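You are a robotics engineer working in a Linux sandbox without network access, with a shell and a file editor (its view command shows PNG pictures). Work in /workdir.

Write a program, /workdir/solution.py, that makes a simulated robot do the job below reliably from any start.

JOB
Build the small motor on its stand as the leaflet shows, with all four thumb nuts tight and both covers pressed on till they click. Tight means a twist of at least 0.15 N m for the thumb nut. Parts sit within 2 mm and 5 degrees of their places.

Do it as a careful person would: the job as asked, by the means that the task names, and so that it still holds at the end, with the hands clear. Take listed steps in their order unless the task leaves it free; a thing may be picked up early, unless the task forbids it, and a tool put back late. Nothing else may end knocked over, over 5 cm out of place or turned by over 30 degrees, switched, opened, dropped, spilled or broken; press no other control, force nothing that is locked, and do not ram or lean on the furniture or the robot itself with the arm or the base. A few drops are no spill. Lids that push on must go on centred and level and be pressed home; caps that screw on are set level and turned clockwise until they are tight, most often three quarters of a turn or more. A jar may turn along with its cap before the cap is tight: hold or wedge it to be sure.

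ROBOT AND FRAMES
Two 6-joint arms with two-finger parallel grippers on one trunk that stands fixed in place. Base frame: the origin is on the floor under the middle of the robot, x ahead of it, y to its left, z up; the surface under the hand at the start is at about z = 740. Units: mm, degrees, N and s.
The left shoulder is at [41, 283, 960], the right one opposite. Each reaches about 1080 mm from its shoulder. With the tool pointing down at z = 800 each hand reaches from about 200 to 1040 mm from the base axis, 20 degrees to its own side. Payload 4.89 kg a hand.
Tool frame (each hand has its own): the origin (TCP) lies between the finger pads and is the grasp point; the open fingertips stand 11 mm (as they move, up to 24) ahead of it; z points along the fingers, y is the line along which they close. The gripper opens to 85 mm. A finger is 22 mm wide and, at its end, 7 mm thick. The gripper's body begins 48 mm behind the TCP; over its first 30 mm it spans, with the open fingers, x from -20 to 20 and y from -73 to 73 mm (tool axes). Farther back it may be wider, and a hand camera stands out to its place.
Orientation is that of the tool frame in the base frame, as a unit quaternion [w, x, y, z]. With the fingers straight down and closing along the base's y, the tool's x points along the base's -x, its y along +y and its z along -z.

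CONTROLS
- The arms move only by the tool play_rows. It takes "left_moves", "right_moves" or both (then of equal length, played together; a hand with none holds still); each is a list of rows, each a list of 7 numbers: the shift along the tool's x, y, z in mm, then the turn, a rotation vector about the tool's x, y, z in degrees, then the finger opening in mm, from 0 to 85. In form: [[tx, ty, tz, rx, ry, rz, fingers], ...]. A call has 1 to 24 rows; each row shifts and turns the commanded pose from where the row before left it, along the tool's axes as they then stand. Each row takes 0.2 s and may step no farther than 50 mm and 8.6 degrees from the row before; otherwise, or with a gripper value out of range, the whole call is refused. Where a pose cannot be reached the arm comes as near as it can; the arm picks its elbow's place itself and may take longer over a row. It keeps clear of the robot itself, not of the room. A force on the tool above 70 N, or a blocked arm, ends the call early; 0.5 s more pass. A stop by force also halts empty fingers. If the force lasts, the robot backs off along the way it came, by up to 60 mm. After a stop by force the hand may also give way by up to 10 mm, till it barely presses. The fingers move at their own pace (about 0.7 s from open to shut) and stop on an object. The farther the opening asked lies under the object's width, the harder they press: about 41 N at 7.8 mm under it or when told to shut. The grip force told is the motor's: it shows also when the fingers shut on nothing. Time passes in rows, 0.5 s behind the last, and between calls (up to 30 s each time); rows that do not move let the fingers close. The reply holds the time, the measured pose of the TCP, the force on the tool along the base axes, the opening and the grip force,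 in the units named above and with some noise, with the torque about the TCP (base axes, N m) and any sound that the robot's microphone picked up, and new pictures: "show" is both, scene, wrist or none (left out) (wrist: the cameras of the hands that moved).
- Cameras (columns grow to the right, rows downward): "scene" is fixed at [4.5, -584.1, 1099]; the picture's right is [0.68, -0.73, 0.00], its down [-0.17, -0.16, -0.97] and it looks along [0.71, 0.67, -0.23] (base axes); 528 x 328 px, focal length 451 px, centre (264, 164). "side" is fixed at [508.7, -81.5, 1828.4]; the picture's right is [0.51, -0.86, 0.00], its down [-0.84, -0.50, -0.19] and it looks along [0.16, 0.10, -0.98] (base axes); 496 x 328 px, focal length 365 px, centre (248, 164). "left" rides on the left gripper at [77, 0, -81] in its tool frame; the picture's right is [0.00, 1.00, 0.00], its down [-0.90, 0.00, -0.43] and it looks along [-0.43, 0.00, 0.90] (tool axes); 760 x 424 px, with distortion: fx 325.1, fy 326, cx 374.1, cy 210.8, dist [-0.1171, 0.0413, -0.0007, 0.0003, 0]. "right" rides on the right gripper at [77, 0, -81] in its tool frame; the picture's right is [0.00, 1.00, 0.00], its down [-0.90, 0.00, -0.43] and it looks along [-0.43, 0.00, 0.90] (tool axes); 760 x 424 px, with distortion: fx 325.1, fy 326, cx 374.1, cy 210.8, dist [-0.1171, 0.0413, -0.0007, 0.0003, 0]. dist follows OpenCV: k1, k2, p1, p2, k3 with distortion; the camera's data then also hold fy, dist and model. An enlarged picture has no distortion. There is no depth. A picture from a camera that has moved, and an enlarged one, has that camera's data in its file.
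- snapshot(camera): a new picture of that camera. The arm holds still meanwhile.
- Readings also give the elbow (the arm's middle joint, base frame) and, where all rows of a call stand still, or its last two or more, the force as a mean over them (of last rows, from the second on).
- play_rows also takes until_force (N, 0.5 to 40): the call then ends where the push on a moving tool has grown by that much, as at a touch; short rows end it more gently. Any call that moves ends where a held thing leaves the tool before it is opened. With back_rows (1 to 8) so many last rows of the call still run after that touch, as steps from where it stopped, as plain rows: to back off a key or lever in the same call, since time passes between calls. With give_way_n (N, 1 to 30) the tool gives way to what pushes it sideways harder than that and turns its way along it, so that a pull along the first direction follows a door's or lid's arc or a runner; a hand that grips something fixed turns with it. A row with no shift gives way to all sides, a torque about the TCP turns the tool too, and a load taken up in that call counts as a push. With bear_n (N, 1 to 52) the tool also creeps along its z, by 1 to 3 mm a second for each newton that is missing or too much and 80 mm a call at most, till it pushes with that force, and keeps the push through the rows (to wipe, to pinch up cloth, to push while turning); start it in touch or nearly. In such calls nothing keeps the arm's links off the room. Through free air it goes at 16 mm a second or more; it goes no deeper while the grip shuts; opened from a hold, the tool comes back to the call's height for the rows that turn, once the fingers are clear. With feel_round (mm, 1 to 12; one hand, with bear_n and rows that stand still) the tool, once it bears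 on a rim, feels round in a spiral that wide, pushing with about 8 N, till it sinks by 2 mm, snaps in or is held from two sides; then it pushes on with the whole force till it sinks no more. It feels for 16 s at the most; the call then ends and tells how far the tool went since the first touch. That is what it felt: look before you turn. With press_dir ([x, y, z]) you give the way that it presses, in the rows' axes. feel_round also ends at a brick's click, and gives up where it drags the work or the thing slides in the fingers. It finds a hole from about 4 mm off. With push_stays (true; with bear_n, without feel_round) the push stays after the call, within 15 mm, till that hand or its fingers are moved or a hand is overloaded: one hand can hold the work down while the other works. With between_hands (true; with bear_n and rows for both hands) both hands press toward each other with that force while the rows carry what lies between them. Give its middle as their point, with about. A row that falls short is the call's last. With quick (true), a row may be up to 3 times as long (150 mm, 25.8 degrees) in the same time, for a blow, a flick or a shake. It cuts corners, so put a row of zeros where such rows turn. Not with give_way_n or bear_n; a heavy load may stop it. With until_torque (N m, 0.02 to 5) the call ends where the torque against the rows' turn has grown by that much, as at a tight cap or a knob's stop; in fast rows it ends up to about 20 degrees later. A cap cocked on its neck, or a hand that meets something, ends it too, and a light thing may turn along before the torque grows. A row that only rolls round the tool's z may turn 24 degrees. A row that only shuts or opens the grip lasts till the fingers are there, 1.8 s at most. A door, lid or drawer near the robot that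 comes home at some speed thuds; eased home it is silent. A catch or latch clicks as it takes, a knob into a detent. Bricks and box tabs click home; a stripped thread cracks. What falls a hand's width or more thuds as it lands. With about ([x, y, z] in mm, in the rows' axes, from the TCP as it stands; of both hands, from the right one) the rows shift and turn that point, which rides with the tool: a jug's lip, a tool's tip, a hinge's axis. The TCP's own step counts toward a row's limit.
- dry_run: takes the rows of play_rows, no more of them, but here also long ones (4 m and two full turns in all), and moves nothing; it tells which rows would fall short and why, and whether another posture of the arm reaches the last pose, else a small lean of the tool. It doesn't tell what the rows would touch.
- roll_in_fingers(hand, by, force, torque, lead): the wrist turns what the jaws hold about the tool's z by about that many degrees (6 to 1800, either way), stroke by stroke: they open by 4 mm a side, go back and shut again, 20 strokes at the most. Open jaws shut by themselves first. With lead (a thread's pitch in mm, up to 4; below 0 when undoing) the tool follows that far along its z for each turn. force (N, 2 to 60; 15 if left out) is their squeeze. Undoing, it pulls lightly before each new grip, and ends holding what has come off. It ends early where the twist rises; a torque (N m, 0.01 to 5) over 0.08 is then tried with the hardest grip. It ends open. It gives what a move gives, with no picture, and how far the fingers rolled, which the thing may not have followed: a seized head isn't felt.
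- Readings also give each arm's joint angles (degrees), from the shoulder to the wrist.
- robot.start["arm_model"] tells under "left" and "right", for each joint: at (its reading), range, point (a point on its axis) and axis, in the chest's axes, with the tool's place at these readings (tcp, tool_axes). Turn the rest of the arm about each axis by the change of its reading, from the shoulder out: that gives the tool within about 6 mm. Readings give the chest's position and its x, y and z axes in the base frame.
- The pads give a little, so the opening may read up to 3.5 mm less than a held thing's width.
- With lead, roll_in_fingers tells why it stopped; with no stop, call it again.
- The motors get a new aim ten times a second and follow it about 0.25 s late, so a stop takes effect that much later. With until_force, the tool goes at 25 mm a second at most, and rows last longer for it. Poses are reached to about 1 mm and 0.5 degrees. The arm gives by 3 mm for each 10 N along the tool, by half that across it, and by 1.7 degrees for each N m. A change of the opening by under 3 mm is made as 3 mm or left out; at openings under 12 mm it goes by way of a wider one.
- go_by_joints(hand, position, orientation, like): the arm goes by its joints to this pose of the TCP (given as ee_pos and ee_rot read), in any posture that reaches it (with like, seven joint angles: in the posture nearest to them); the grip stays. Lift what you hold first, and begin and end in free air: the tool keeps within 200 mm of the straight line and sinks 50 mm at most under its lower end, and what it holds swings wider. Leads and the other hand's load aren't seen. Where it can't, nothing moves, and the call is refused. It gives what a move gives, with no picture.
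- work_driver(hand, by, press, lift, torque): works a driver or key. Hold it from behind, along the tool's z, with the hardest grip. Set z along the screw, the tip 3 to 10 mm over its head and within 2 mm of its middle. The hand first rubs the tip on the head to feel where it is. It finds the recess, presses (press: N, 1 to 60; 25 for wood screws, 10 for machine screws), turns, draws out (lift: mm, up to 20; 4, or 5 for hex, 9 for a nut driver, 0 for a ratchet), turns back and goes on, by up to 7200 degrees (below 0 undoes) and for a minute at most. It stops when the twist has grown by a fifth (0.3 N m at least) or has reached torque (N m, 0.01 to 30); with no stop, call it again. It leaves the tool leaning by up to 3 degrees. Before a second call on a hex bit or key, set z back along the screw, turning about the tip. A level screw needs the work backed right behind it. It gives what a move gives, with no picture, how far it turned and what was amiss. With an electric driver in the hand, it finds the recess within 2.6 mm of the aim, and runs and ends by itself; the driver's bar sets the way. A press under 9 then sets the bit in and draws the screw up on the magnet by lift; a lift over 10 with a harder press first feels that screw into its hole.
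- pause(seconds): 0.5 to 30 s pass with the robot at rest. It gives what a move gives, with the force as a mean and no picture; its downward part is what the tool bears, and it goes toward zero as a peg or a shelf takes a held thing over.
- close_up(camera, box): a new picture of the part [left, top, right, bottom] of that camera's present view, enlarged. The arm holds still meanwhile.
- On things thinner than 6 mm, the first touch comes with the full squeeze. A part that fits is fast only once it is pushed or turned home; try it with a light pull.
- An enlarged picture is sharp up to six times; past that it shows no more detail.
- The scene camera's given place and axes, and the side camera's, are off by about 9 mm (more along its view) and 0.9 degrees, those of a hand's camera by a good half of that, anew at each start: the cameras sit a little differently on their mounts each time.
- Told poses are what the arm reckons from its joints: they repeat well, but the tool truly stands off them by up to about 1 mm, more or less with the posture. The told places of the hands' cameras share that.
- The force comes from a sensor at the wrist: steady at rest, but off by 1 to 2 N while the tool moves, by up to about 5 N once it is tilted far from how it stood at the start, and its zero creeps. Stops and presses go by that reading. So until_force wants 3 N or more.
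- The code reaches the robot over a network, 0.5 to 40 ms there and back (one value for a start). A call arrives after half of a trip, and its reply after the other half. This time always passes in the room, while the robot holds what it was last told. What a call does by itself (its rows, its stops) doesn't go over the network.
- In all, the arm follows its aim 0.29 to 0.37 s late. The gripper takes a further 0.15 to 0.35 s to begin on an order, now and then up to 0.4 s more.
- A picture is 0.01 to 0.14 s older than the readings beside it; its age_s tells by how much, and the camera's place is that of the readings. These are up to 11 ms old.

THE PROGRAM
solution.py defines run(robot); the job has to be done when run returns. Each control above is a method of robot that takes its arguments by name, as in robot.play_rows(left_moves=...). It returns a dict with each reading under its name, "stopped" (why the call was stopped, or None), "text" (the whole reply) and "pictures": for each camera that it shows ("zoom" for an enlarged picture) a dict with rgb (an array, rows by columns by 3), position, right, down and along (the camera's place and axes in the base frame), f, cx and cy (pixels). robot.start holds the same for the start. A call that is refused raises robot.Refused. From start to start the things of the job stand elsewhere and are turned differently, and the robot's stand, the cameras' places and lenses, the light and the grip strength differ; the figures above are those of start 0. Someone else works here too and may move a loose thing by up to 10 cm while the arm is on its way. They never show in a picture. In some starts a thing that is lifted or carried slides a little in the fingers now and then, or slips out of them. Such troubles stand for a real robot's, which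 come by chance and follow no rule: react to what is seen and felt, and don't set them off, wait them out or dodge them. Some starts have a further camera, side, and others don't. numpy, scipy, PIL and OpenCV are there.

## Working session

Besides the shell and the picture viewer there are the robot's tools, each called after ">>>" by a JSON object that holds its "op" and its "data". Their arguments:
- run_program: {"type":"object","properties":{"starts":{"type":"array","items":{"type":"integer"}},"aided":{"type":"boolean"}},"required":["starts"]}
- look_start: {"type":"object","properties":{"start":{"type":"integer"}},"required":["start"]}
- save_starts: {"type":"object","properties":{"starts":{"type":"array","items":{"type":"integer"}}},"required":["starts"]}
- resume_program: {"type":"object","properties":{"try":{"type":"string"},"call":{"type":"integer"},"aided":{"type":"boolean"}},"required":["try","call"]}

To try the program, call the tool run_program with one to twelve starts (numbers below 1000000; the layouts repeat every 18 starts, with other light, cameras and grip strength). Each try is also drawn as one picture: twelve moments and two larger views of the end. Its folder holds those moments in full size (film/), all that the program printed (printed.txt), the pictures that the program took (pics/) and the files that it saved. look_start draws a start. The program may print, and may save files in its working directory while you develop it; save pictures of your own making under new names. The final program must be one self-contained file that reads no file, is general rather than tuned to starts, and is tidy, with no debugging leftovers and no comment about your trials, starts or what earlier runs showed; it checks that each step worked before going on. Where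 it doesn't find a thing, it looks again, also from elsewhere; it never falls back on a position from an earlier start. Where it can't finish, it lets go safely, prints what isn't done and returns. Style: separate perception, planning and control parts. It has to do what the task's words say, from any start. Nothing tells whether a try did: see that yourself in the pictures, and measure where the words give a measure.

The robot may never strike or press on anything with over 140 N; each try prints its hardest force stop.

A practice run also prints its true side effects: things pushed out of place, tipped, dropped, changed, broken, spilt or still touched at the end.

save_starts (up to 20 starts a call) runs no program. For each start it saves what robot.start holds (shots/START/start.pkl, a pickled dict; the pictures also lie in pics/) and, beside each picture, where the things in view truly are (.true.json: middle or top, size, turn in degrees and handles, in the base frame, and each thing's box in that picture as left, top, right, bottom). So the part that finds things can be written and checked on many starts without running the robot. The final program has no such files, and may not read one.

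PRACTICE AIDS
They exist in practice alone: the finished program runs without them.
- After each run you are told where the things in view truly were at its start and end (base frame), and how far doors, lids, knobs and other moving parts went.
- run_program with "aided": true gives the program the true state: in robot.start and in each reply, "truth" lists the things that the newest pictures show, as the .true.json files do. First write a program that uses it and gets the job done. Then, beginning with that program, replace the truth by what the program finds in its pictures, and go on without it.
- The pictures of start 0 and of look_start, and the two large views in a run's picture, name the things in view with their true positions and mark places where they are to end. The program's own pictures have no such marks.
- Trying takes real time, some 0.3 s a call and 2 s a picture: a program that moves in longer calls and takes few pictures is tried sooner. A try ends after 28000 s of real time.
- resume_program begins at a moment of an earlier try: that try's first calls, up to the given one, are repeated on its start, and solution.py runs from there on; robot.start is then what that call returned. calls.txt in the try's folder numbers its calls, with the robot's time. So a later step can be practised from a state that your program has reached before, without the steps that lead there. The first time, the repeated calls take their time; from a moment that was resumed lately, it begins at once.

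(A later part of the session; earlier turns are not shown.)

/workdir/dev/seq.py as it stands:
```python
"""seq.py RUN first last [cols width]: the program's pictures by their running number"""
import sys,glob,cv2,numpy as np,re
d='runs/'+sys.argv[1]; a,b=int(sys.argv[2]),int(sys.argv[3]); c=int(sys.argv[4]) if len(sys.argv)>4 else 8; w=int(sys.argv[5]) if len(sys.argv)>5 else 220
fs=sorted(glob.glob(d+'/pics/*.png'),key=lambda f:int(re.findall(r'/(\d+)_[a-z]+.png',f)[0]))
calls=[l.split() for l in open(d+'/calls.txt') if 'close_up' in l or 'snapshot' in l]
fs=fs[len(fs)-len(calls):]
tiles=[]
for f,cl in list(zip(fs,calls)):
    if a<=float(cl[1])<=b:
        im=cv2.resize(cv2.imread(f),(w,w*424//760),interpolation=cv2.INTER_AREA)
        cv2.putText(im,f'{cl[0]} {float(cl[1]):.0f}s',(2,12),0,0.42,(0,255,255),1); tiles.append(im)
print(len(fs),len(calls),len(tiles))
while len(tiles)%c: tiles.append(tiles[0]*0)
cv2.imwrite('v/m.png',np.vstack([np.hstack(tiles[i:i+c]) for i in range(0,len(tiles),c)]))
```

View /workdir/v/m.png

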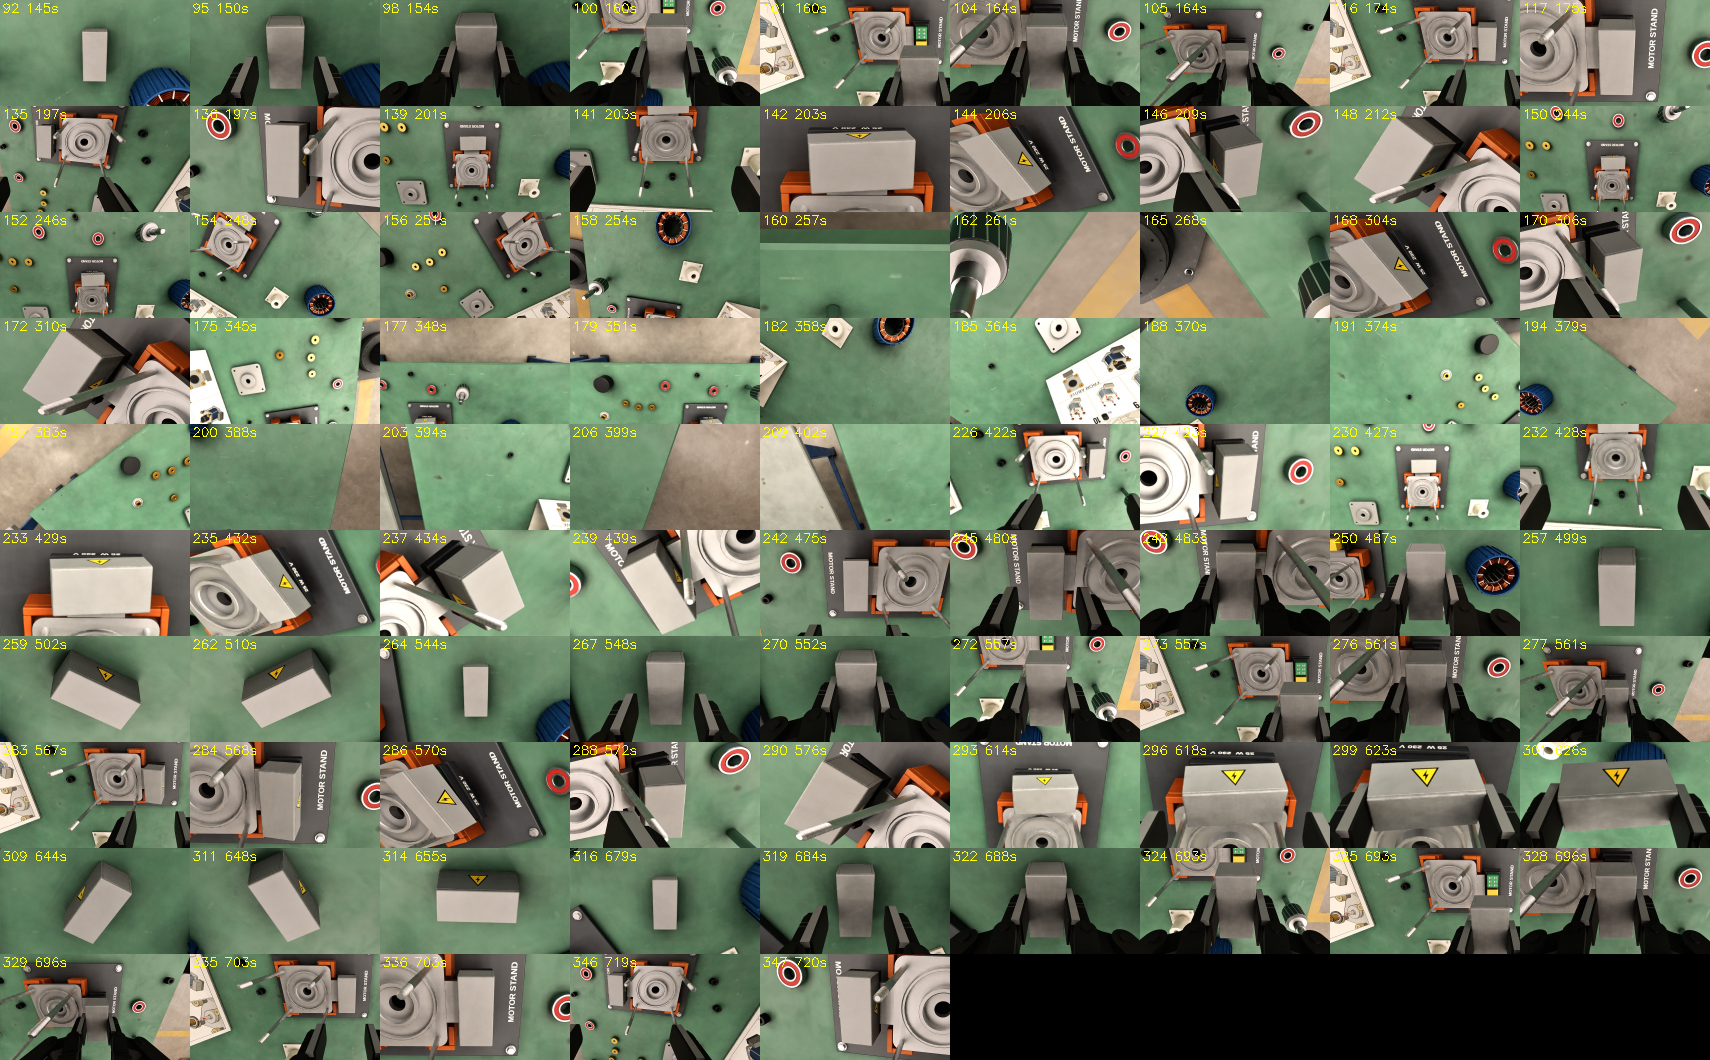

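```bash
cd /workdir && python dev/seq.py 031_start63 80 900 12 145; cp v/m.png v/a.png; python dev/seq.py 031_start58 80 1100 12 145
```

```text
269 269 159
239 239 169
```

View /workdir/v/a.png

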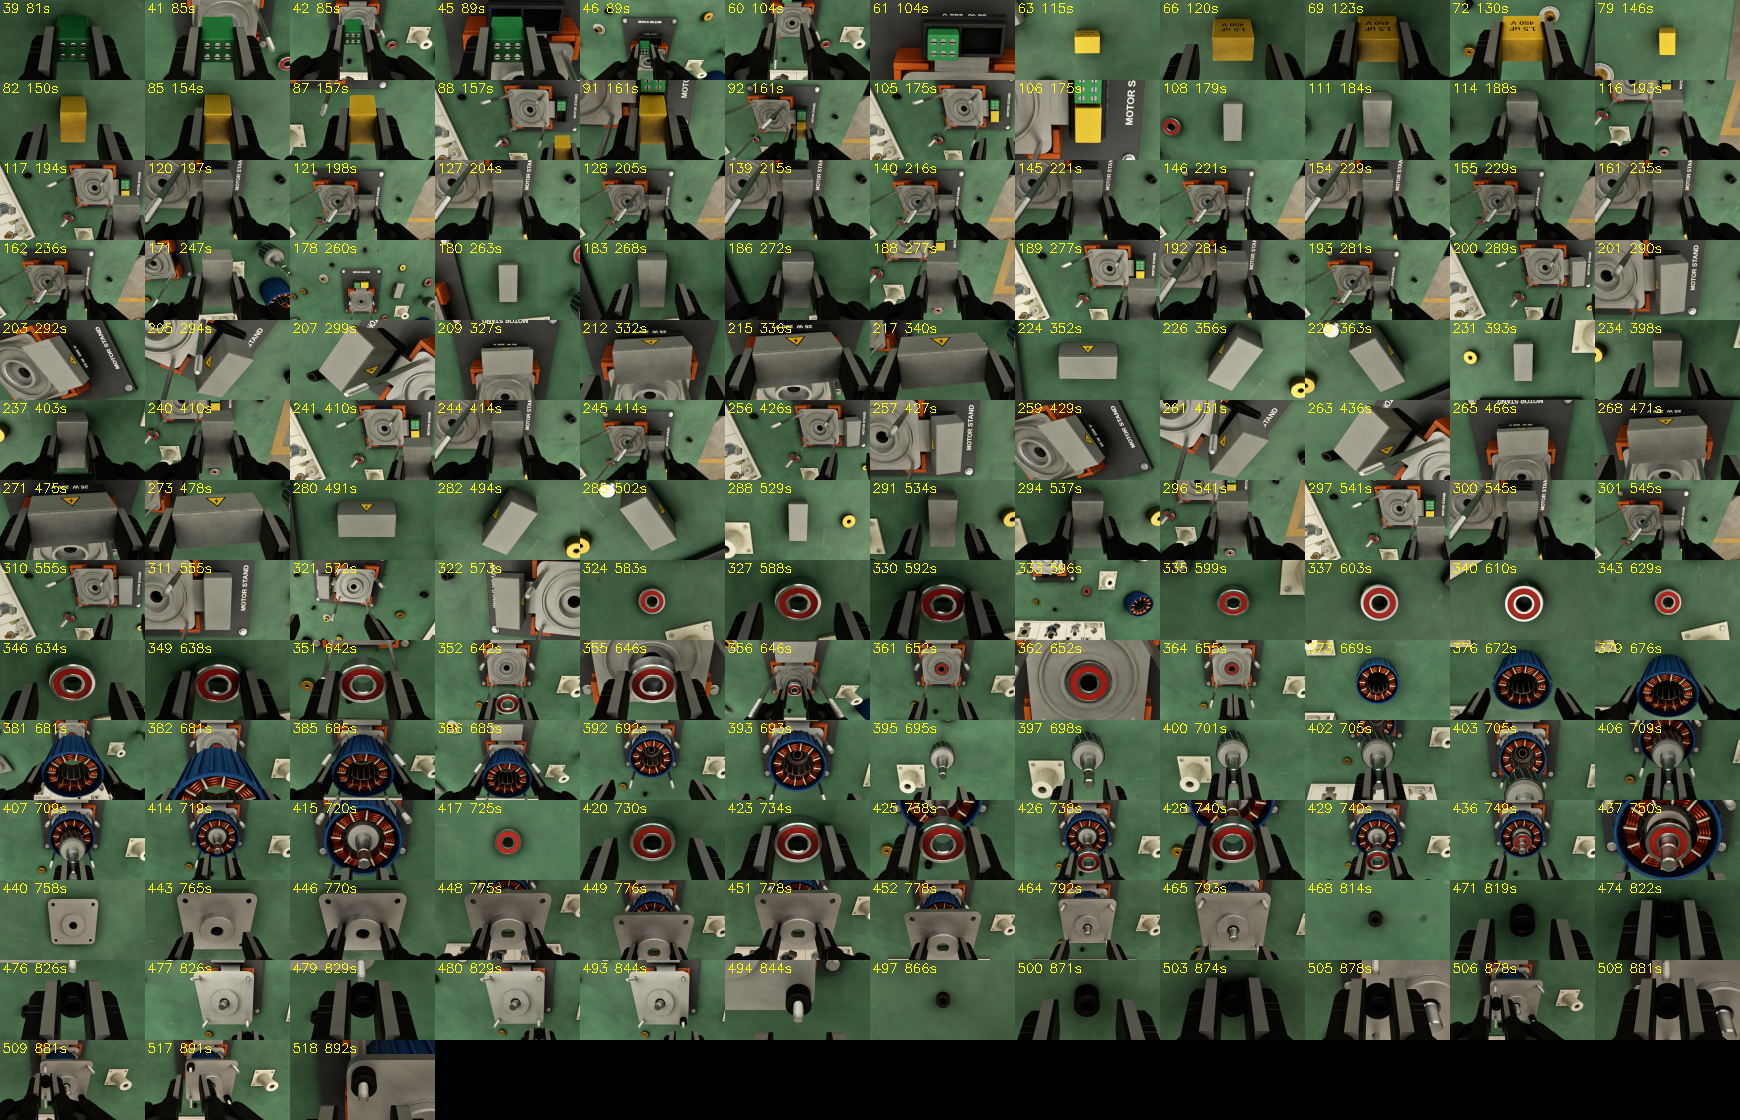

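View /workdir/v/m.png

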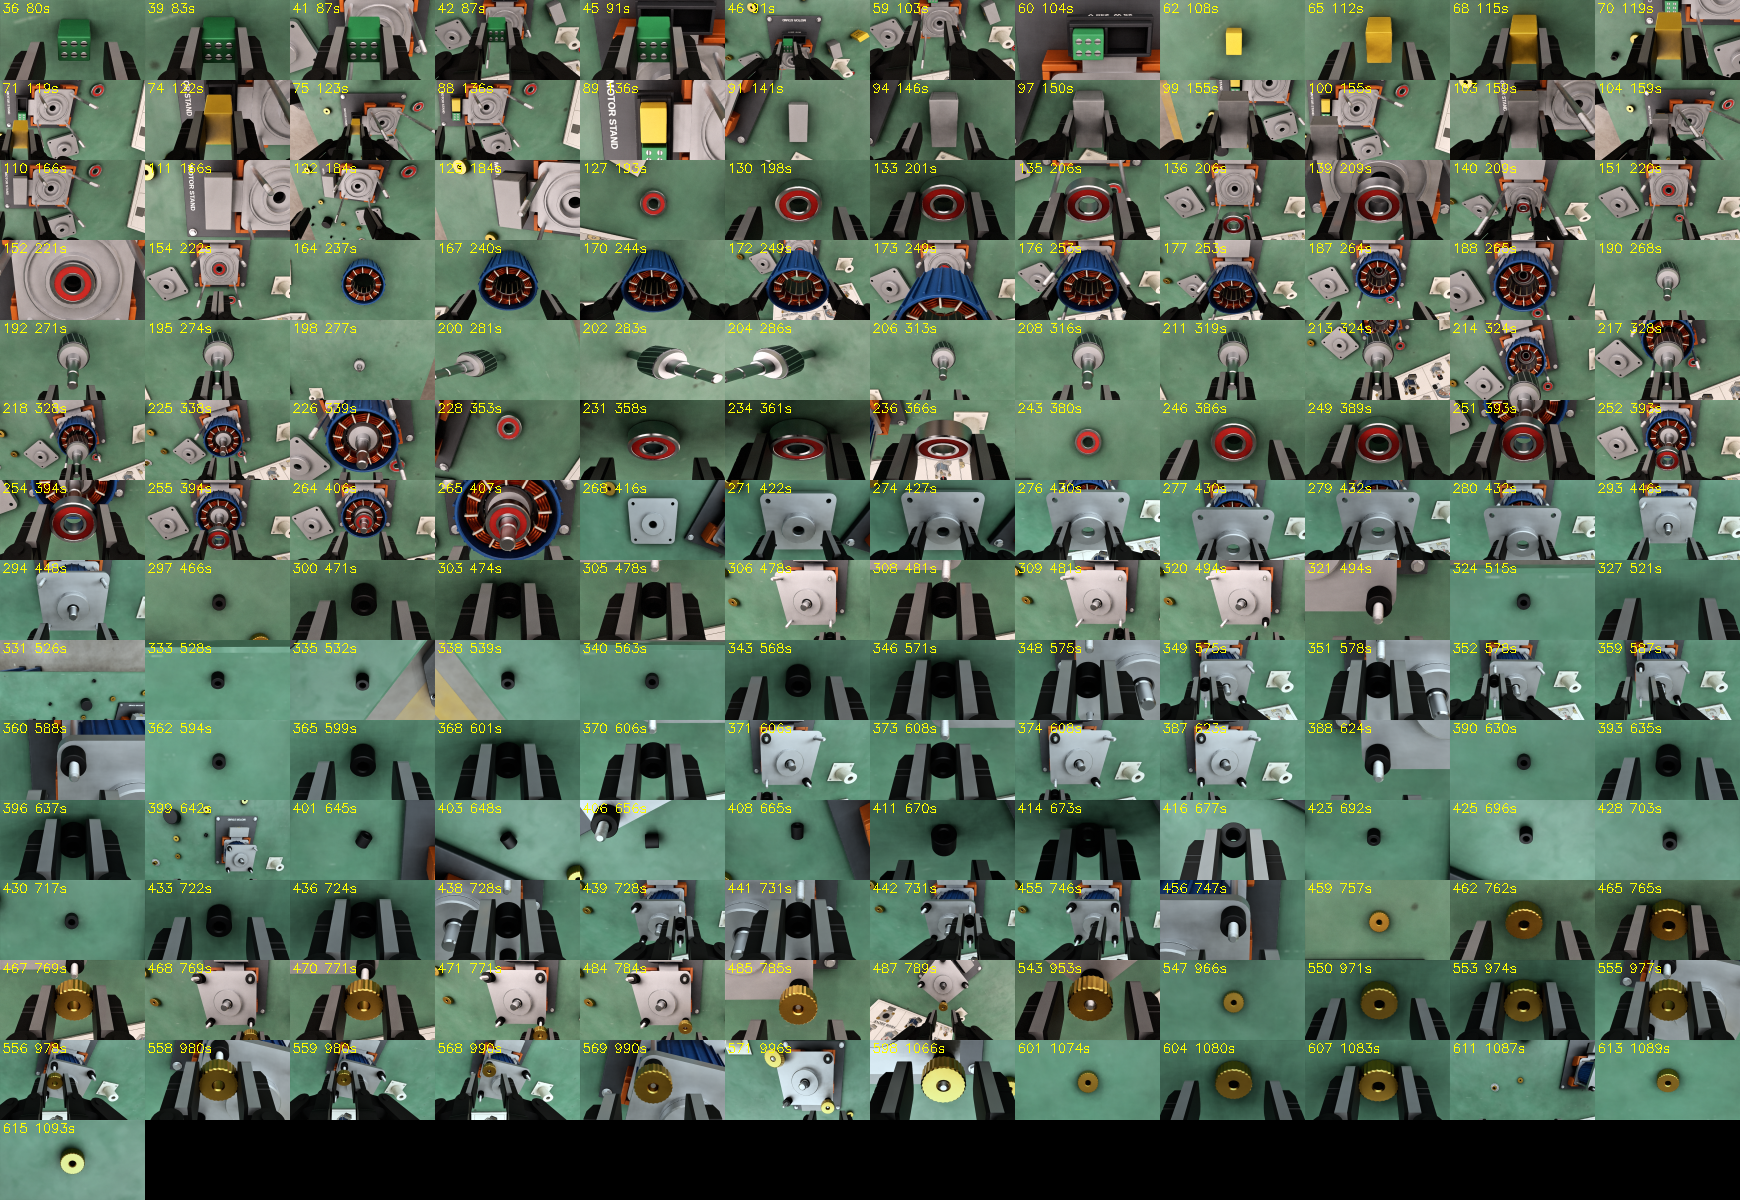

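```bash
cd /workdir
for d in runs/031*; do case $d in *start54|*start63) ;; *) mkdir -p $d/keep; ls $d/pics | sort -n | head -150 | while read f; do mv $d/pics/$f $d/keep/; done; echo -n;; esac; done; du -sh runs/031*/keep | head -2
for r in runs/029* runs/030*; do echo "== $r"; awk '/plan terminal box lid/{p=1} /done fit the terminal box lid/{p=0} p' $r/log.txt | grep -v "CHECKPOINT\|press\|  on bench" | head -22 | cut -c1-170; done | head -330
```

```text
35M	runs/031_start55/keep
33M	runs/031_start56/keep
== runs/029_start30
[84] plan terminal box lid FITS left lean 0.00 width 28.60 depth 16.00 tilt 0.00 0.00 <[686.08 452.4  773.82] r[ 0.    0.   -5.02]> <[777.55 200.65 823.22] r[  0.     0. 
[89] TROUBLE terminal box lid it isn't where it was at [686.49 452.97 796.03] 
[93] looked [686.49 452.97] missing (terminal box lid) clues ((terminal box lid [635. 431. 753.]) (terminal box lid [635. 431. 755.]))
[100]  inspected terminal box lid [634.67 430.57 753.  ] 3 views (<[634.85 430.08 738.76] r[  0.52  -1.36 174.38]> 0.95 0.63 1083 True)
[100]   -> (<[634.91 429.88 740.  ] r[  0.    -0.   174.39]> 0.00 True)
[100] plan terminal box lid FITS left lean 0.00 width 28.60 depth 16.00 tilt 0.00 0.00 <[634.91 429.88 773.82] r[ 0.    0.   -5.61]> <[777.55 200.65 823.22] r[  0.     0.
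[107]  shut 28.50 [-0.3  0.4  0.2] [ 0.15  0.47 -0.12]
[108]  gripped [-0.15  0.03  0.5   0.    0.   -0.09] 0.59 174
[110]  load [-0.24  0.14  0.17 -0.1  -0.38 -0.2 ] 0.79 173
[111]  motor [ 0.38  0.09 -0.03  0.    0.    0.05] 0.84 756
[114]  load [-0.21  0.12  0.18 -0.01 -0.32 -0.21] 0.79 173
[115]  motor [ 0.25 -0.13 -0.29  0.    0.    0.01] 0.76 561
[118]  above [-0.26  0.09 12.59] [-0.1  0.5 -0.1]
[119]    stage 7.00 [-0.36 -0.11  7.89] [-0.3 -0.1  1.7]
[119]    stage 7.50 [-0.36 -0.11  7.89] [-0.3 -0.1  1.7]
[120]    touch 3.00 [-0.36 -0.11  7.99] [-0.2  0.2  1.1]
[123]  motor [ 0.43  0.28 -0.46  0.    0.    0.02] 0.85 744
[124]  seated [-0.05  0.19  1.75] 0.54 0.94 267
[135]  shield Fit(values=array([-0.41, -0.07, -1.12,  0.04, -0.03,  0.01]), support=0.8731836195508587, count=757, pose=<<run_path>.Pose object at 0x7f198aea7f50>)
[136]  motor [-0.05 -0.21 -0.04  0.    0.    0.02] 0.86 756
[137]  seated [ 0.19  0.11 -0.42] 0.17 0.89 349
== runs/029_start31
[86] plan terminal box lid FITS left lean 0.00 width 28.60 depth 16.00 tilt 0.00 0.00 <[887.41 361.62 773.82] r[  0.     0.   -43.34]> <[677.99  98.41 823.22] r[ 0.    0.
[93]  shut 28.40 [-0.1  0.  -0.3] [-0.7   0.48  0.35]
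[94]  gripped [ 0.13  0.16  0.57  0.    0.   -0.12] 0.68 161
[96]  load [-0.17  0.11  0.13 -0.08 -0.38  0.06] 0.68 160
[97]  motor [-0.78  0.36 -0.11  0.    0.    0.  ] 0.84 696
[100]  load [-0.23  0.09  0.16 -0.1  -0.47  0.15] 0.79 160
[101]  motor [-0.79  0.39 -0.15  0.    0.    0.01] 0.67 522
[108]  above [-0.24 -0.57 11.71] [-0.6  0.  -0.2]
[109]    stage 7.00 [-0.34 -0.07  7.31] [-0.4 -0.3 -0.2]
[109]    stage 7.50 [-0.34 -0.07  7.31] [-0.4 -0.3 -0.2]
[110]    stage 4.50 [-0.14 -0.07  4.51] [-0.6  0.   0.3]
[113]  motor [-0.72  0.35 -0.13  0.    0.    0.02] 0.86 746
[114]  seated [ 0.05 -0.56  0.98] -0.14 0.87 262
[125]  shield Fit(values=array([-0.63,  0.58, -0.65,  0.1 , -0.04, -0.04]), support=0.9326287978863936, count=757, pose=<<run_path>.Pose object at 0x7fd93dd447d0>)
[126]  motor [-0.39  0.29 -0.2   0.    0.   -0.06] 0.92 757
[127]  seated [ 0.05  0.05 -0.57] 0.06 0.96 341
== runs/029_start32
[112] plan terminal box lid FITS left lean 0.00 width 28.60 depth 16.00 tilt 0.00 0.00 <[761.22 500.62 773.82] r[  0.     0.   -75.28]> <[678.86 150.57 823.22] r[  0.    
[119]  shut 28.30 [0.5 0.7 0.8] [ 0.11 -0.37  0.25]
[120]  gripped [ 0.18  0.12  0.44  0.    0.   -0.24] 0.84 161
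[122]  load [-0.42 -0.    0.22 -0.07 -0.4   0.09] 0.74 163
[123]  motor [-0.6   0.02 -0.45  0.    0.   -0.01] 0.85 755
[126]  load [-0.41 -0.01  0.2  -0.03 -0.41  0.01] 0.78 171
[127]  motor [-0.63  0.26 -0.64  0.    0.   -0.07] 0.76 582
[130]  above [ 0.1   0.09 12.51] [ 0.1 -0.1  0.7]
[131]    stage 7.00 [0.1  0.19 6.81] [-0.6  0.2  0.1]
[131]    stage 7.50 [0.1  0.19 6.81] [-0.6  0.2  0.1]
[132]    stage 4.50 [0.1  0.19 4.71] [0.5 0.7 0.1]
[135]  motor [-0.72  0.04 -0.37  0.    0.   -0.04] 0.86 747
[136]  seated [0.23 0.52 1.68] -0.22 0.94 277
[146]  shield Fit(values=array([-0.91, -0.04, -0.5 ,  0.01,  0.04, -0.09]), support=0.9076517150395779, count=758, pose=<<run_path>.Pose object at 0x7f944612a150>)
[147]  motor [-0.82 -0.02 -0.09  0.    0.   -0.11] 0.92 757
[148]  seated [ 0.19  0.09 -0.34] 0.05 0.95 347
== runs/029_start33
[86] plan terminal box lid FITS left lean 0.00 width 28.60 depth 16.00 tilt 0.00 0.00 <[686.82 305.03 773.82] r[  0.     0.   -11.35]> <[776.89   0.06 823.22] r[ 0.    0.
[93]  shut 28.50 [ 1.   0.1 -0.8] [ 0.01 -0.47  0.09]
[94]  gripped [-0.14  0.05  0.6   0.    0.    0.1 ] 0.66 172
[96]  load [-0.2  -0.05  0.04 -0.02 -0.36  0.06] 0.80 170
[97]  motor [ 0.38 -0.68  0.13  0.    0.   -0.22] 0.81 732
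[100]  load [-0.2  -0.02  0.08 -0.09 -0.33  0.11] 0.79 170
[101]  motor [ 0.14 -0.31 -0.15  0.    0.   -0.28] 0.69 529
[108]  above [-0.49  0.01 12.14] [ 1.2  0.8 -1.1]
[109]    stage 7.00 [ 0.41 -0.49  7.04] [ 0.1  0.7 -0.3]
[109]    stage 7.50 [ 0.41 -0.49  7.04] [ 0.1  0.7 -0.3]
[110]    stage 4.50 [ 0.31 -0.19  4.94] [0.1 0.5 0. ]
[113]  motor [ 0.21 -0.5  -0.1   0.    0.   -0.21] 0.82 743
[114]  seated [-0.09 -0.54  1.44] 0.29 0.97 248
[125]  shield Fit(values=array([-0.15,  0.15, -0.82,  0.33,  0.05, -0.17]), support=0.8845637583892617, count=745, pose=<<run_path>.Pose object at 0x7f9b73710530>)
[126]  motor [-0.13  0.08 -0.76  0.    0.   -0.1 ] 0.81 745
[127]  seated [ 0.2   0.22 -0.26] 0.11 0.91 337
== runs/029_start34
[79] plan terminal box lid FITS left lean 0.00 width 28.60 depth 16.00 tilt 0.00 0.00 <[645.19 216.08 773.82] r[  0.    -0.   -61.89]> <[777.99  48.99 823.22] r[ 0.    0.
[86]  shut 28.40 [0.3 0.4 1.3] [-0.44  0.32  0.06]
[87]  gripped [ 0.07  0.08  0.28  0.    0.   -0.06] 0.65 174
[90]  load [-0.34  0.04  0.08 -0.04 -0.37  0.11] 0.80 174
[91]  motor [0.1  0.14 0.15 0.   0.   0.02] 0.83 739
[94]  load [-0.23  0.14  0.02  0.03 -0.27 -0.19] 0.87 159
[95]  motor [-0.09  0.04 -0.34  0.    0.   -0.  ] 0.71 547
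[102]  above [-0.66 -0.54 12.96] [0.  0.1 0.3]
[103]    touch 3.00 [-0.76 -0.44  8.46] [0.1 0.2 1.2]
[106]  motor [-0.02  0.16  0.18  0.    0.    0.04] 0.82 743
[107]  seated [ 0.04 -0.42  1.5 ] 0.03 0.99 274
[118]  shield Fit(values=array([-0.54,  0.39, -0.02,  0.15,  0.16,  0.02]), support=0.9134487350199734, count=751, pose=<<run_path>.Pose object at 0x7f96ca70fad0>)
[119]  motor [-0.48  0.2  -0.07  0.    0.    0.14] 0.89 752
[120]  seated [0.22 0.33 0.26] -0.11 0.93 347
== runs/029_start35
[84] plan terminal box lid FITS left lean 0.00 width 28.60 depth 16.00 tilt 0.00 0.00 <[855.26 326.6  773.82] r[  0.    -0.   -35.29]> <[778.61 201.88 823.22] r[ 0.    0.
[91]  shut 28.40 [0.1 0.3 0.6] [ 0.21  0.39 -0.01]
[92]  gripped [-0.31  0.06  0.43  0.    0.    0.14] 0.60 174
[94]  load [-0.38  0.01  0.15  0.07 -0.43 -0.25] 0.80 174
[95]  motor [ 0.19 -0.31  0.07  0.    0.   -0.07] 0.79 731
[98]  load [-0.22  0.    0.    0.02 -0.31 -0.15] 0.76 174
[99]  motor [-0.01 -0.19 -0.3   0.    0.   -0.16] 0.66 542
[106]  above [ 0.22  0.51 12.43] [0.3 0.  0.1]
[107]    touch 3.00 [0.22 0.51 7.73] [-0.3 -0.1  0.7]
[110]  motor [-0.12 -0.36 -0.1   0.    0.   -0.08] 0.85 746
[111]  seated [-0.08  0.93  4.22] -0.10 0.53 272
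[129]  shield Fit(values=array([ 0.1 , -0.02, -0.49,  0.24, -0.11, -0.16]), support=0.8859416445623343, count=754, pose=<<run_path>.Pose object at 0x7f1d20d31190>)
[130]  motor [ 0.15 -0.1  -0.36  0.    0.   -0.16] 0.84 754
[131]  seated [-0.03 -0.    3.57] -1.56 0.54 353
[131] TROUBLE terminal box lid it didn't click at [825.19 201.69 927.95] 
[134] looked [825.19 201.69] missing () clues ()
[136]  motor [-0.02 -0.43 -0.01  0.    0.   -0.11] 0.80 796
[137]  seated [0.32 0.01 3.13] 2.12 0.57 313
[154]  shield Fit(values=array([ 0.11, -0.04, -0.23,  0.22, -0.13, -0.16]), support=0.8952254641909815, count=754, pose=<<run_path>.Pose object at 0x7f1d20d337d0>)
[155]  motor [-0.01 -0.06 -0.3   0.    0.   -0.16] 0.84 753
[156]  seated [ 0.03 -0.26  3.74] -1.66 0.53 353
[156] TROUBLE terminal box lid it didn't click at [824.96 201.19 927.65] 
== runs/029_start36
[86] plan terminal box lid FITS left lean 0.00 width 28.60 depth 16.00 tilt 0.00 0.00 <[637.82 354.37 773.82] r[  0.     0.   -34.88]> <[677.86  99.02 823.22] r[ 0.    0.
[93]  shut 28.50 [-0.6 -0.1 -0.3] [-0.59 -0.13  0.84]
[94]  gripped [ 0.09 -0.11  0.29  0.    0.    0.  ] 0.74 180
[96]  load [-0.36  0.03  0.02  0.11 -0.28 -0.11] 0.69 180
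[97]  motor [ 0.01 -0.04  0.05  0.    0.    0.04] 0.82 759
[100]  load [-0.36  0.02  0.04  0.03 -0.3   0.01] 0.71 180
[101]  motor [-0.09  0.1  -0.13  0.    0.    0.05] 0.70 590
[103]  above [-0.    0.18 12.6 ] [-0.3  0.6  0.4]
[104]    stage 7.00 [0.2  0.18 7.5 ] [-0.1  0.2 -0.4]
[104]    stage 7.50 [0.2  0.18 7.5 ] [-0.1  0.2 -0.4]
[105]    touch 3.00 [0.3  0.28 7.4 ] [-0.6  0.2  0.5]
[108]  motor [ 0.01 -0.02 -0.06  0.    0.    0.04] 0.82 749
[109]  seated [ 0.1  -0.5   1.24] -0.10 0.86 279
[120]  shield Fit(values=array([-0.28, -0.1 ,  0.  , -0.  ,  0.01,  0.  ]), support=0.8822751322751323, count=756, pose=<<run_path>.Pose object at 0x7fb700f32090>)
[121]  motor [-0.35 -0.1   0.05  0.    0.   -0.01] 0.88 755
[122]  seated [ 0.24  0.15 -0.16] 0.04 0.97 360
== runs/029_start37
[98] plan terminal box lid FITS left lean 0.00 width 28.60 depth 16.00 tilt 0.00 0.00 <[616.09 384.61 773.82] r[ 0.    0.   54.23]> <[676.96  98.3  823.22] r[ 0.    0.   
[105]  shut 28.30 [ 0.2 -0.7 -0.1] [0.34 0.13 0.23]
[106]  gripped [0.04 0.01 0.37 0.   0.   0.15] 0.83 174
[108]  load [-0.28 -0.04  0.08  0.01 -0.32  0.18] 0.83 174
[109]  motor [-0.16  0.31  0.03  0.    0.   -0.02] 0.86 738
[112]  load [-0.32  0.02  0.06 -0.1  -0.46  0.1 ] 0.83 174
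[113]  motor [-0.03  0.36 -0.38  0.    0.   -0.03] 0.77 555
[114]  above [-0.13  0.09 12.  ] [ 0.4 -0.6  0.2]
[115]    stage 7.00 [-0.13  0.09  7.7 ] [ 0.1 -0.5  2. ]
[115]    stage 7.50 [-0.13  0.09  7.7 ] [ 0.1 -0.5  2. ]
[116]    touch 3.00 [-0.23  0.19  7.8 ] [ 0.8 -0.4  1.6]
[119]  motor [-0.15  0.17  0.15  0.    0.   -0.03] 0.88 746
[120]  seated [ 0.21 -0.45  1.06] 0.29 0.97 266
[132]  shield Fit(values=array([-0.68,  0.16,  0.31,  0.07,  0.09, -0.01]), support=0.9036939313984169, count=758, pose=<<run_path>.Pose object at 0x7f3f0c2170b0>)
[133]  motor [-0.51  0.11 -0.2   0.    0.   -0.05] 0.90 757
[134]  seated [ 0.04  0.15 -0.17] 0.11 0.87 349
== runs/029_start38
[82] plan terminal box lid FITS left lean 0.00 width 28.60 depth 16.00 tilt 0.00 0.00 <[618.8  379.73 773.82] r[0.   0.   1.54]> <[677.22 149.71 823.22] r[ 0.    0.   89.
[89]  shut 28.40 [ 0.  -0.2  0.3] [-0.43  0.82  0.41]
[90]  gripped [ 0.02  0.1   0.57  0.    0.   -0.15] 0.63 174
[92]  load [-0.25  0.    0.11  0.   -0.39  0.18] 0.78 174
[93]  motor [-0.55 -0.17 -0.06  0.    0.    0.  ] 0.82 732
[96]  load [-0.16  0.03  0.04 -0.04 -0.24  0.04] 0.81 174
[97]  motor [-0.31 -0.01 -0.33  0.    0.   -0.05] 0.70 543
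[104]  above [ 0.21  0.05 12.67] [-0.4 -0.1  0. ]
[105]    stage 7.00 [ 0.41 -0.05  7.77] [-0.1 -0.4  2.3]
[105]    stage 7.50 [ 0.41 -0.05  7.77] [-0.1 -0.4  2.3]
[106]    touch 3.00 [ 0.41 -0.05  7.67] [0.3 0.1 1.9]
[109]  motor [-0.55 -0.12  0.05  0.    0.   -0.01] 0.85 742
[110]  seated [ 0.24  0.02 -2.27] 1.11 0.06 232
[110] DOUBT terminal box lid
[116]  inspected terminal box lid [677.22 149.71 800.15] 3 views (<[677.41 150.66 791.9 ] r[ 5.71 15.4  88.96]> 14.81 0.77 962 True)
[116]   -> (<[677.41 150.66 791.63] r[ 5.71 15.4  88.96]> 14.81 False)
[116] plan terminal box lid LAYS left lean 0 width 59.20 depth 12 tilt 14.81 6.01 <[681.97 152.73 823.79] r[-0.    0.    0.23]> <[676.44 370.4  775.46] r[  0.   -13.57   
[123]  shut 60.90 [ 0.  -0.6  0.2] [0.37 0.24 0.06]
[124]  gripped [-0.74 -0.44  0.77  0.    0.36  0.  ] 0.56 226
[126]  load [ 0.22  0.07  0.06  0.15 -0.1  -1.28] 0.49 227
[129]  set down [0.22 0.73 0.74] [-0.6 -1.2  0.5]
[138]  inspected terminal box lid [679.54 369.71 756.33] 3 views (<[678.77 370.24 739.08] r[-0.44 -0.28 86.58]> 0.47 0.82 1038 True)
== runs/029_start39
== runs/029_start40
[86] plan terminal box lid FITS left lean 0.00 width 28.60 depth 16.00 tilt 0.00 0.00 <[834.89 136.77 773.82] r[ 0.    0.   28.43]> <[777.49   1.22 823.22] r[ 0.    0.   
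[93]  shut 28.40 [0.  0.9 0.9] [-0.05 -0.2  -0.06]
[94]  gripped [ 0.14  0.    0.24  0.    0.   -0.01] 0.65 176
[96]  load [-0.3  -0.11  0.11 -0.1  -0.38  0.21] 0.74 174
[97]  motor [-0.32  0.26  0.01  0.    0.   -0.02] 0.82 740
[100]  load [-0.21 -0.07  0.06 -0.07 -0.27  0.09] 0.81 174
[101]  motor [-0.34 -0.3  -0.1   0.    0.    0.13] 0.74 558
[108]  above [-0.09 -0.81 12.69] [-0.4  0.3 -0.2]
[109]    stage 7.00 [-0.19 -0.71  8.19] [-0.7  0.4  2.1]
[109]    stage 7.50 [-0.19 -0.71  8.19] [-0.7  0.4  2.1]
[110]    touch 3.00 [-0.19 -0.71  8.09] [-0.2 -0.1  0.6]
[113]  motor [-0.48 -0.23  0.06  0.    0.   -0.04] 0.83 746
[114]  seated [ 0.41 -0.42  1.54] 0.06 0.96 278
[125]  shield Fit(values=array([-0.29, -0.01, -0.29,  0.18, -0.08,  0.01]), support=0.8241610738255034, count=745, pose=<<run_path>.Pose object at 0x7fe641b4e6f0>)
[126]  motor [-0.32 -0.1  -0.06  0.    0.   -0.  ] 0.82 746
[127]  seated [ 0.21  0.06 -0.33] 0.04 0.94 336
== runs/029_start41
[104] plan terminal box lid FITS left lean 0.00 width 59.20 depth 16.00 tilt 0.00 0.00 <[771.35 210.11 769.21] r[  -0.     -0.   -102.47]> <[729.67 101.47 818.61] r[ 0.  
[112]  shut 59.50 [-0.1 -0.2  0.4] [ 0.11 -0.11 -0.09]
[113]  gripped [ 0.06 -0.04  0.6   0.    0.   -0.04] 0.74 221
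[115]  load [-0.26 -0.1   0.2   0.07 -0.29  0.1 ] 0.60 220
[116]  motor [-0.    0.06 -0.15  0.    0.   -0.01] 0.63 243
[119]  load [-0.34 -0.13  0.19  0.09 -0.61  0.09] 0.60 220
[120]  motor [0. 0. 0. 0. 0. 0.] 0.00 0
[127]  above [-0.11 -0.73 12.37] [-0.2 -0.2  0.1]
[128]    stage 7.00 [-0.71 -0.23  7.77] [-0.3 -0.7  0.9]
[128]    stage 7.50 [-0.71 -0.23  7.77] [-0.3 -0.7  0.9]
[129]    touch 3.00 [-0.61 -0.23  7.77] [ 0.2 -0.3  0.8]
[132]  motor [ 0.16  0.21 -0.09  0.    0.    0.07] 0.85 718
[133]  seated [-0.5  -0.16  1.86] -0.25 0.77 313
[144]  shield Fit(values=array([-0.08,  0.1 ,  0.26,  0.11, -0.17,  0.05]), support=0.9112582781456954, count=755, pose=<<run_path>.Pose object at 0x7f874e06ce90>)
[145]  motor [-0.11  0.    0.18  0.    0.   -0.01] 0.87 756
[146]  seated [ 0.13  0.21 -0.43] -0.00 0.80 360
== runs/030_start42
[81] plan terminal box lid FITS left lean 0.00 width 28.60 depth 16.00 tilt 0.00 0.00 <[761.6  611.41 773.82] r[  0.     0.   -43.47]> <[777.25 200.71 823.22] r[ 0.    0.
[88]  shut 28.40 [ 0.  -0.2 -0.3] [ 0.12  0.16 -0.11]
[89]  gripped [-0.12 -0.04  0.49  0.    0.    0.17] 0.73 175
[91]  load [-0.4   0.05  0.13  0.04 -0.5  -0.21] 0.76 173
[92]  motor [ 0.12 -0.4   0.36  0.    0.    0.12] 0.85 723
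[95]  load [-0.27  0.    0.01 -0.06 -0.4  -0.01] 0.82 174
[96]  motor [ 0.22 -0.26 -0.13  0.    0.    0.1 ] 0.72 534
[103]  above [ 0.14 -0.17 12.79] [ 0.5  0.5 -0.9]
[104]    touch 3.00 [ 0.44 -0.47  7.49] [ 0.6 -0.1 -0.7]
[107]  motor [ 0.06 -0.05  0.14  0.    0.    0.11] 0.84 743
[108]  seated [ 0.13 -0.35  1.19] 0.34 0.82 266
[118]  shield Fit(values=array([-0.13, -0.31, -0.07,  0.06, -0.01,  0.15]), support=0.9009247027741083, count=757, pose=<<run_path>.Pose object at 0x7f72ebf0fe90>)
[119]  motor [-0.14 -0.3  -0.    0.    0.    0.14] 0.88 757
[120]  seated [ 0.17  0.11 -0.31] 0.03 0.99 346
== runs/030_start43
[89] plan terminal box lid FITS left lean 0.00 width 28.60 depth 16.00 tilt 0.00 0.00 <[732.43 376.39 773.82] r[ 0.    0.   38.99]> <[679.39 149.55 823.22] r[ 0.    0.   
[96]  shut 28.80 [-0.3 -0.1  0.1] [-0.16 -0.37  0.03]
[97]  gripped [ 0.14 -0.04  0.28  0.    0.   -0.04] 0.63 174
[99]  load [-0.13  0.06  0.12  0.11 -0.27 -0.23] 0.68 174
[100]  motor [-0.22  0.05 -0.13  0.    0.    0.01] 0.85 743
[103]  load [-0.15  0.09  0.04  0.01 -0.45 -0.22] 0.79 174
[104]  motor [-0.52 -0.03 -0.52  0.    0.    0.03] 0.74 548
[108]  above [ 0.21  0.12 12.51] [-0.2  0.7 -0.6]
[109]    touch 3.00 [0.11 0.02 8.41] [-0.5  0.1  0.7]
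[112]  motor [-0.5   0.37  0.07  0.    0.    0.03] 0.87 748
[113]  seated [ 0.   -0.03  8.83] 0.59 0.12 270
[113] DOUBT terminal box lid
[119]  inspected terminal box lid [679.39 149.55 800.15] 3 views (<[679.83 150.14 790.4 ] r[ 5.59 14.66 89.48]> 14.13 0.76 952 True)
[119]   -> (<[679.83 150.14 791.6 ] r[ 5.59 14.66 89.48]> 14.13 False)
[119] plan terminal box lid LAYS left lean 0 width 59.20 depth 12 tilt 14.13 5.58 <[684.2  152.09 823.81] r[0.   0.   0.62]> <[628.64 330.23 775.28] r[ -0. -13.   0.]> 0.
[126]  shut 61.20 [-0.3  0.2 -0.7] [0.15 0.49 0.41]
[127]  gripped [-0.35 -0.35  0.8   0.    0.56  0.  ] 0.56 227
[129]  load [-0.22  0.08  0.03  0.09 -0.08 -1.05] 0.51 226
[132]  set down [ 0.64 -0.13  1.18] [0.2 0.7 1.2]
[141]  inspected terminal box lid [631.62 329.59 754.64] 3 views (<[631.77 330.4  738.43] r[-0.48  0.09 87.47]> 0.45 0.67 1038 True)
[141]   -> (<[631.71 330.48 740.  ] r[ 0.    0.   87.47]> 0.00 True)
[141] plan terminal box lid FITS left lean 0.00 width 28.60 depth 16.00 tilt 0.00 0.00 <[631.71 330.48 773.82] r[ 0.    0.   87.47]> <[679.39 149.55 823.22] r[ 0.    0.  
== runs/030_start44
[90] plan terminal box lid FITS left lean 0.00 width 28.60 depth 16.00 tilt 0.00 0.00 <[770.47 543.72 773.82] r[ 0.    0.   71.41]> <[776.58 100.21 823.22] r[ 0.   0.  89
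[97]  shut 28.40 [-0.2 -0.1  0.8] [0.11 0.51 0.69]
[98]  gripped [-0.17 -0.09  0.46  0.    0.    0.24] 0.65 173
[99] TROUBLE terminal box lid it slipped out of the fingers at [772.56 485.83 935.66] 
[101] looked [772.56 485.83] missing (terminal box lid) clues ((terminal box lid [779. 532. 755.]))
[108]  inspected terminal box lid [778.63 531.86 754.57] 3 views (<[776.75 529.84 764.1 ] r[ -0.62  -0.21 -97.31]> 179.42 0.62 1393 True)
[108]   -> (<[776.68 529.72 766.  ] r[  0.     0.   -97.32]> 180.00 False)
[108] plan terminal box lid LAYS left lean -48 width 28.60 depth 12 tilt 180.00 90.00 <[778.03 540.21 767.9 ] r[-34.48  39.19  77.44]> <[764.46 480.2  780.17] r[ -0. -42.
[116]  shut 28.40 [0.4 0.2 0.3] [ 0.81 -0.48 -0.26]
[117]  gripped [-0.3  -0.06  0.51  0.    0.03  0.  ] 0.81 175
[120]  load [-0.15 -0.05 -0.11 -0.01  0.04 -0.03] 0.74 175
[123]  set down [0.44 0.32 0.28] [0.1 0.4 1.3]
[132]  inspected terminal box lid [779.36 480.2  769.33] 3 views (<[765.25 479.86 769.18] r[-1.34 89.91  1.32]> 89.92 0.58 1108 True)
[132]   -> (<[765.25 479.86 769.6 ] r[-1.33 89.99  1.33]> 90.00 False)
[132] plan terminal box lid LAYS left lean -30 width 28.60 depth 20 tilt 90.00 21.48 <[785.15 480.45 781.57] r[-0.44 30.    1.66]> <[770.75 480.2  773.75] r[ -0.   -38.52
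[139]  shut 28.40 [-0.1 -0.3  1.3] [ 0.51  0.3  -0.24]
[140]  gripped [-0.45  0.12  0.25  0.   -0.04  0.  ] 0.82 121
[142]  load [ 0.08 -0.   -0.11 -0.01 -0.1   0.04] 0.83 121
[145]  set down [ 0.05 -0.47 -0.52] [0.3 0.7 1. ]
[154]  inspected terminal box lid [779.36 480.2  762.67] 3 views (<[779.62 479.01 738.57] r[-0.68  0.03  0.47]> 0.68 0.63 1004 True)
[154]   -> (<[779.62 479.16 740.  ] r[ 0.   -0.    0.47]> 0.00 True)
[154] plan terminal box lid FITS left lean 0.00 width 28.60 depth 16.00 tilt 0.00 0.00 <[779.62 479.16 773.82] r[ 0.   -0.    0.47]> <[776.58 100.21 823.22] r[ 0.   0.  8
== runs/030_start45
[95] plan terminal box lid FITS left lean 0.00 width 28.60 depth 16.00 tilt 0.00 0.00 <[680.18 458.78 773.82] r[ 0.    0.   23.68]> <[728.35 100.68 823.22] r[  0.     0. 
[102]  shut 28.50 [0.1 0.4 0.3] [0.06 0.75 0.42]
[103]  gripped [-0.05  0.1   0.43  0.    0.   -0.29] 0.77 175
[105]  load [-0.36 -0.07  0.14 -0.11 -0.51  0.19] 0.82 174
[106]  motor [-0.33  0.2  -0.29  0.    0.    0.2 ] 0.90 744
[109]  load [-0.35 -0.06  0.09 -0.11 -0.55  0.17] 0.80 174
[110]  motor [ 0.19  0.07 -0.34  0.    0.    0.2 ] 0.79 554
[111]  above [-0.03 -0.34 12.72] [0.  0.1 0.3]
[112]    stage 7.00 [-0.13 -0.24  7.62] [0.  0.  1.5]
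[112]    stage 7.50 [-0.13 -0.24  7.62] [0.  0.  1.5]
[113]    touch 3.00 [-0.13 -0.24  7.62] [0.3 0.  0.8]
[116]  motor [-0.28 -0.12 -0.05  0.    0.    0.19] 0.87 749
[117]  seated [-0.09  0.44  0.98] -0.18 0.96 264
[128]  shield Fit(values=array([-0.57, -0.26,  0.06,  0.07,  0.04, -0.08]), support=0.896414342629482, count=753, pose=<<run_path>.Pose object at 0x7fb6102f1130>)
[129]  motor [-0.56 -0.25 -0.24  0.    0.   -0.03] 0.88 753
[130]  seated [ 0.11  0.3  -0.13] -0.05 0.94 351
== runs/030_start46
[77] plan terminal box lid FITS left lean 0.00 width 28.60 depth 16.00 tilt 0.00 0.00 <[497.36 335.09 773.82] r[ 0.    0.   35.33]> <[628.61  49.03 823.22] r[ 0.    0.   
[84]  shut 28.80 [0.8 0.5 0.6] [-0.14 -0.13  0.64]
[85]  gripped [-0.42  0.08  0.51  0.    0.   -0.59] 0.68 179
[86] DROP terminal box lid 3 [536.05 248.52 935.27]
[87] TROUBLE terminal box lid dropped by the test at [536.05 248.52 935.27] 
[90] looked [536.05 248.52] missing (terminal box lid) clues ()
[92] looked [480.71 198.98] missing (terminal box lid) clues ()
[94] looked [680.71 248.98] missing (terminal box lid) clues ()
[96] looked [670.71 188.98] missing (terminal box lid) clues ()
[98] looked [600.71  48.98] missing (terminal box lid) clues ()
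[104]  inspected terminal box lid [628.61  49.03 800.15] 3 views (<[639.23  49.05 790.7 ] r[-62.73  62.21 -73.39]> 99.18 0.45 707 False)
[106] looked [480.71 488.98] missing (terminal box lid) clues ()
[108] looked [670.71 468.98] missing (terminal box lid) clues ()
[110] looked [830.71 328.98] missing (terminal box lid) clues ()
[112] looked [ 480.71 -101.02] missing (terminal box lid) clues ()
[114] looked [670.71 -91.02] missing (terminal box lid) clues ()
[117] looked [ 680.71 -151.02] missing (terminal box lid) clues ()
[120] looked [830.71 568.98] missing (terminal box lid) clues ()
[122] looked [640.71 748.98] missing (terminal box lid) clues ()
[125] looked [ 830.71 -231.02] missing (terminal box lid) clues ()
[127] looked [ 670.71 -371.02] missing (terminal box lid) clues ()
[129] looked [ 480.71 -391.02] missing (terminal box lid) clues ()
== runs/030_start47
[94] plan terminal box lid FITS left lean 0.00 width 28.60 depth 16.00 tilt 0.00 0.00 <[676.3  399.28 773.82] r[ 0.    0.   48.18]> <[677.12  49.79 823.22] r[  0.   0. -9
[101]  shut 28.40 [-0.2 -0.2  0.7] [0.44 0.49 0.36]
[102]  gripped [-0.19  0.02  0.44  0.    0.   -0.2 ] 0.66 174
[104]  load [-0.29 -0.01  0.23 -0.09 -0.48  0.  ] 0.81 173
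[105]  motor [-0.09 -0.02 -0.29  0.    0.   -0.02] 0.84 733
[108]  load [-0.21  0.02  0.14  0.05 -0.46 -0.14] 0.78 173
[109]  motor [-0.21 -0.05 -0.36  0.    0.   -0.03] 0.78 554
[111]  above [-0.15  0.11 12.42] [0.4 0.1 0.1]
[112]    stage 7.00 [0.05 0.21 6.72] [-0.2  0.2  0.2]
[112]    stage 7.50 [0.05 0.21 6.72] [-0.2  0.2  0.2]
[113]    stage 4.50 [-0.15  0.21  4.62] [ 0.2 -0.1  0.8]
[116]  motor [-0.19 -0.18 -0.21  0.    0.   -0.05] 0.84 747
[117]  seated [0.1  0.18 1.09] -0.06 0.87 264
[127]  shield Fit(values=array([-0.02, -0.06, -0.17,  0.1 , -0.06, -0.03]), support=0.8974700399467377, count=751, pose=<<run_path>.Pose object at 0x7f8ffc3876b0>)
[128]  motor [-0.04 -0.11 -0.27  0.    0.    0.01] 0.90 750
[129]  seated [ 0.03  0.15 -0.24] -0.02 0.81 356
== runs/030_start48
[157] plan terminal box lid FITS left lean 0.00 width 28.60 depth 16.00 tilt 0.00 0.00 <[687.57 452.79 773.82] r[ 0.    0.   -5.22]> <[778.24 201.14 823.22] r[ 0.    0.  
[159] TROUBLE terminal box lid it isn't where it was at [689.03 453.02 928.86] 
[162] looked [689.03 453.02] missing (terminal box lid) clues ((terminal box lid [687. 442. 753.]) (terminal box lid [689. 443. 755.]))
[169]  inspected terminal box lid [687.34 441.77 753.  ] 3 views (<[687.84 441.39 738.42] r[-0.6   0.23 -0.13]> 0.64 0.85 1003 True)
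[169]   -> (<[687.89 441.52 740.  ] r[ 0.    0.   -0.13]> 0.00 True)
[169] plan terminal box lid FITS left lean 0.00 width 28.60 depth 16.00 tilt 0.00 0.00 <[687.89 441.52 773.82] r[ 0.    0.   -0.13]> <[778.24 201.14 823.22] r[ 0.    0.  
[176]  shut 28.40 [ 0.4 -0.7  0.1] [-0.09  0.2  -0.29]
[177]  gripped [ 0.12  0.08  0.4   0.    0.   -0.28] 0.68 167
```

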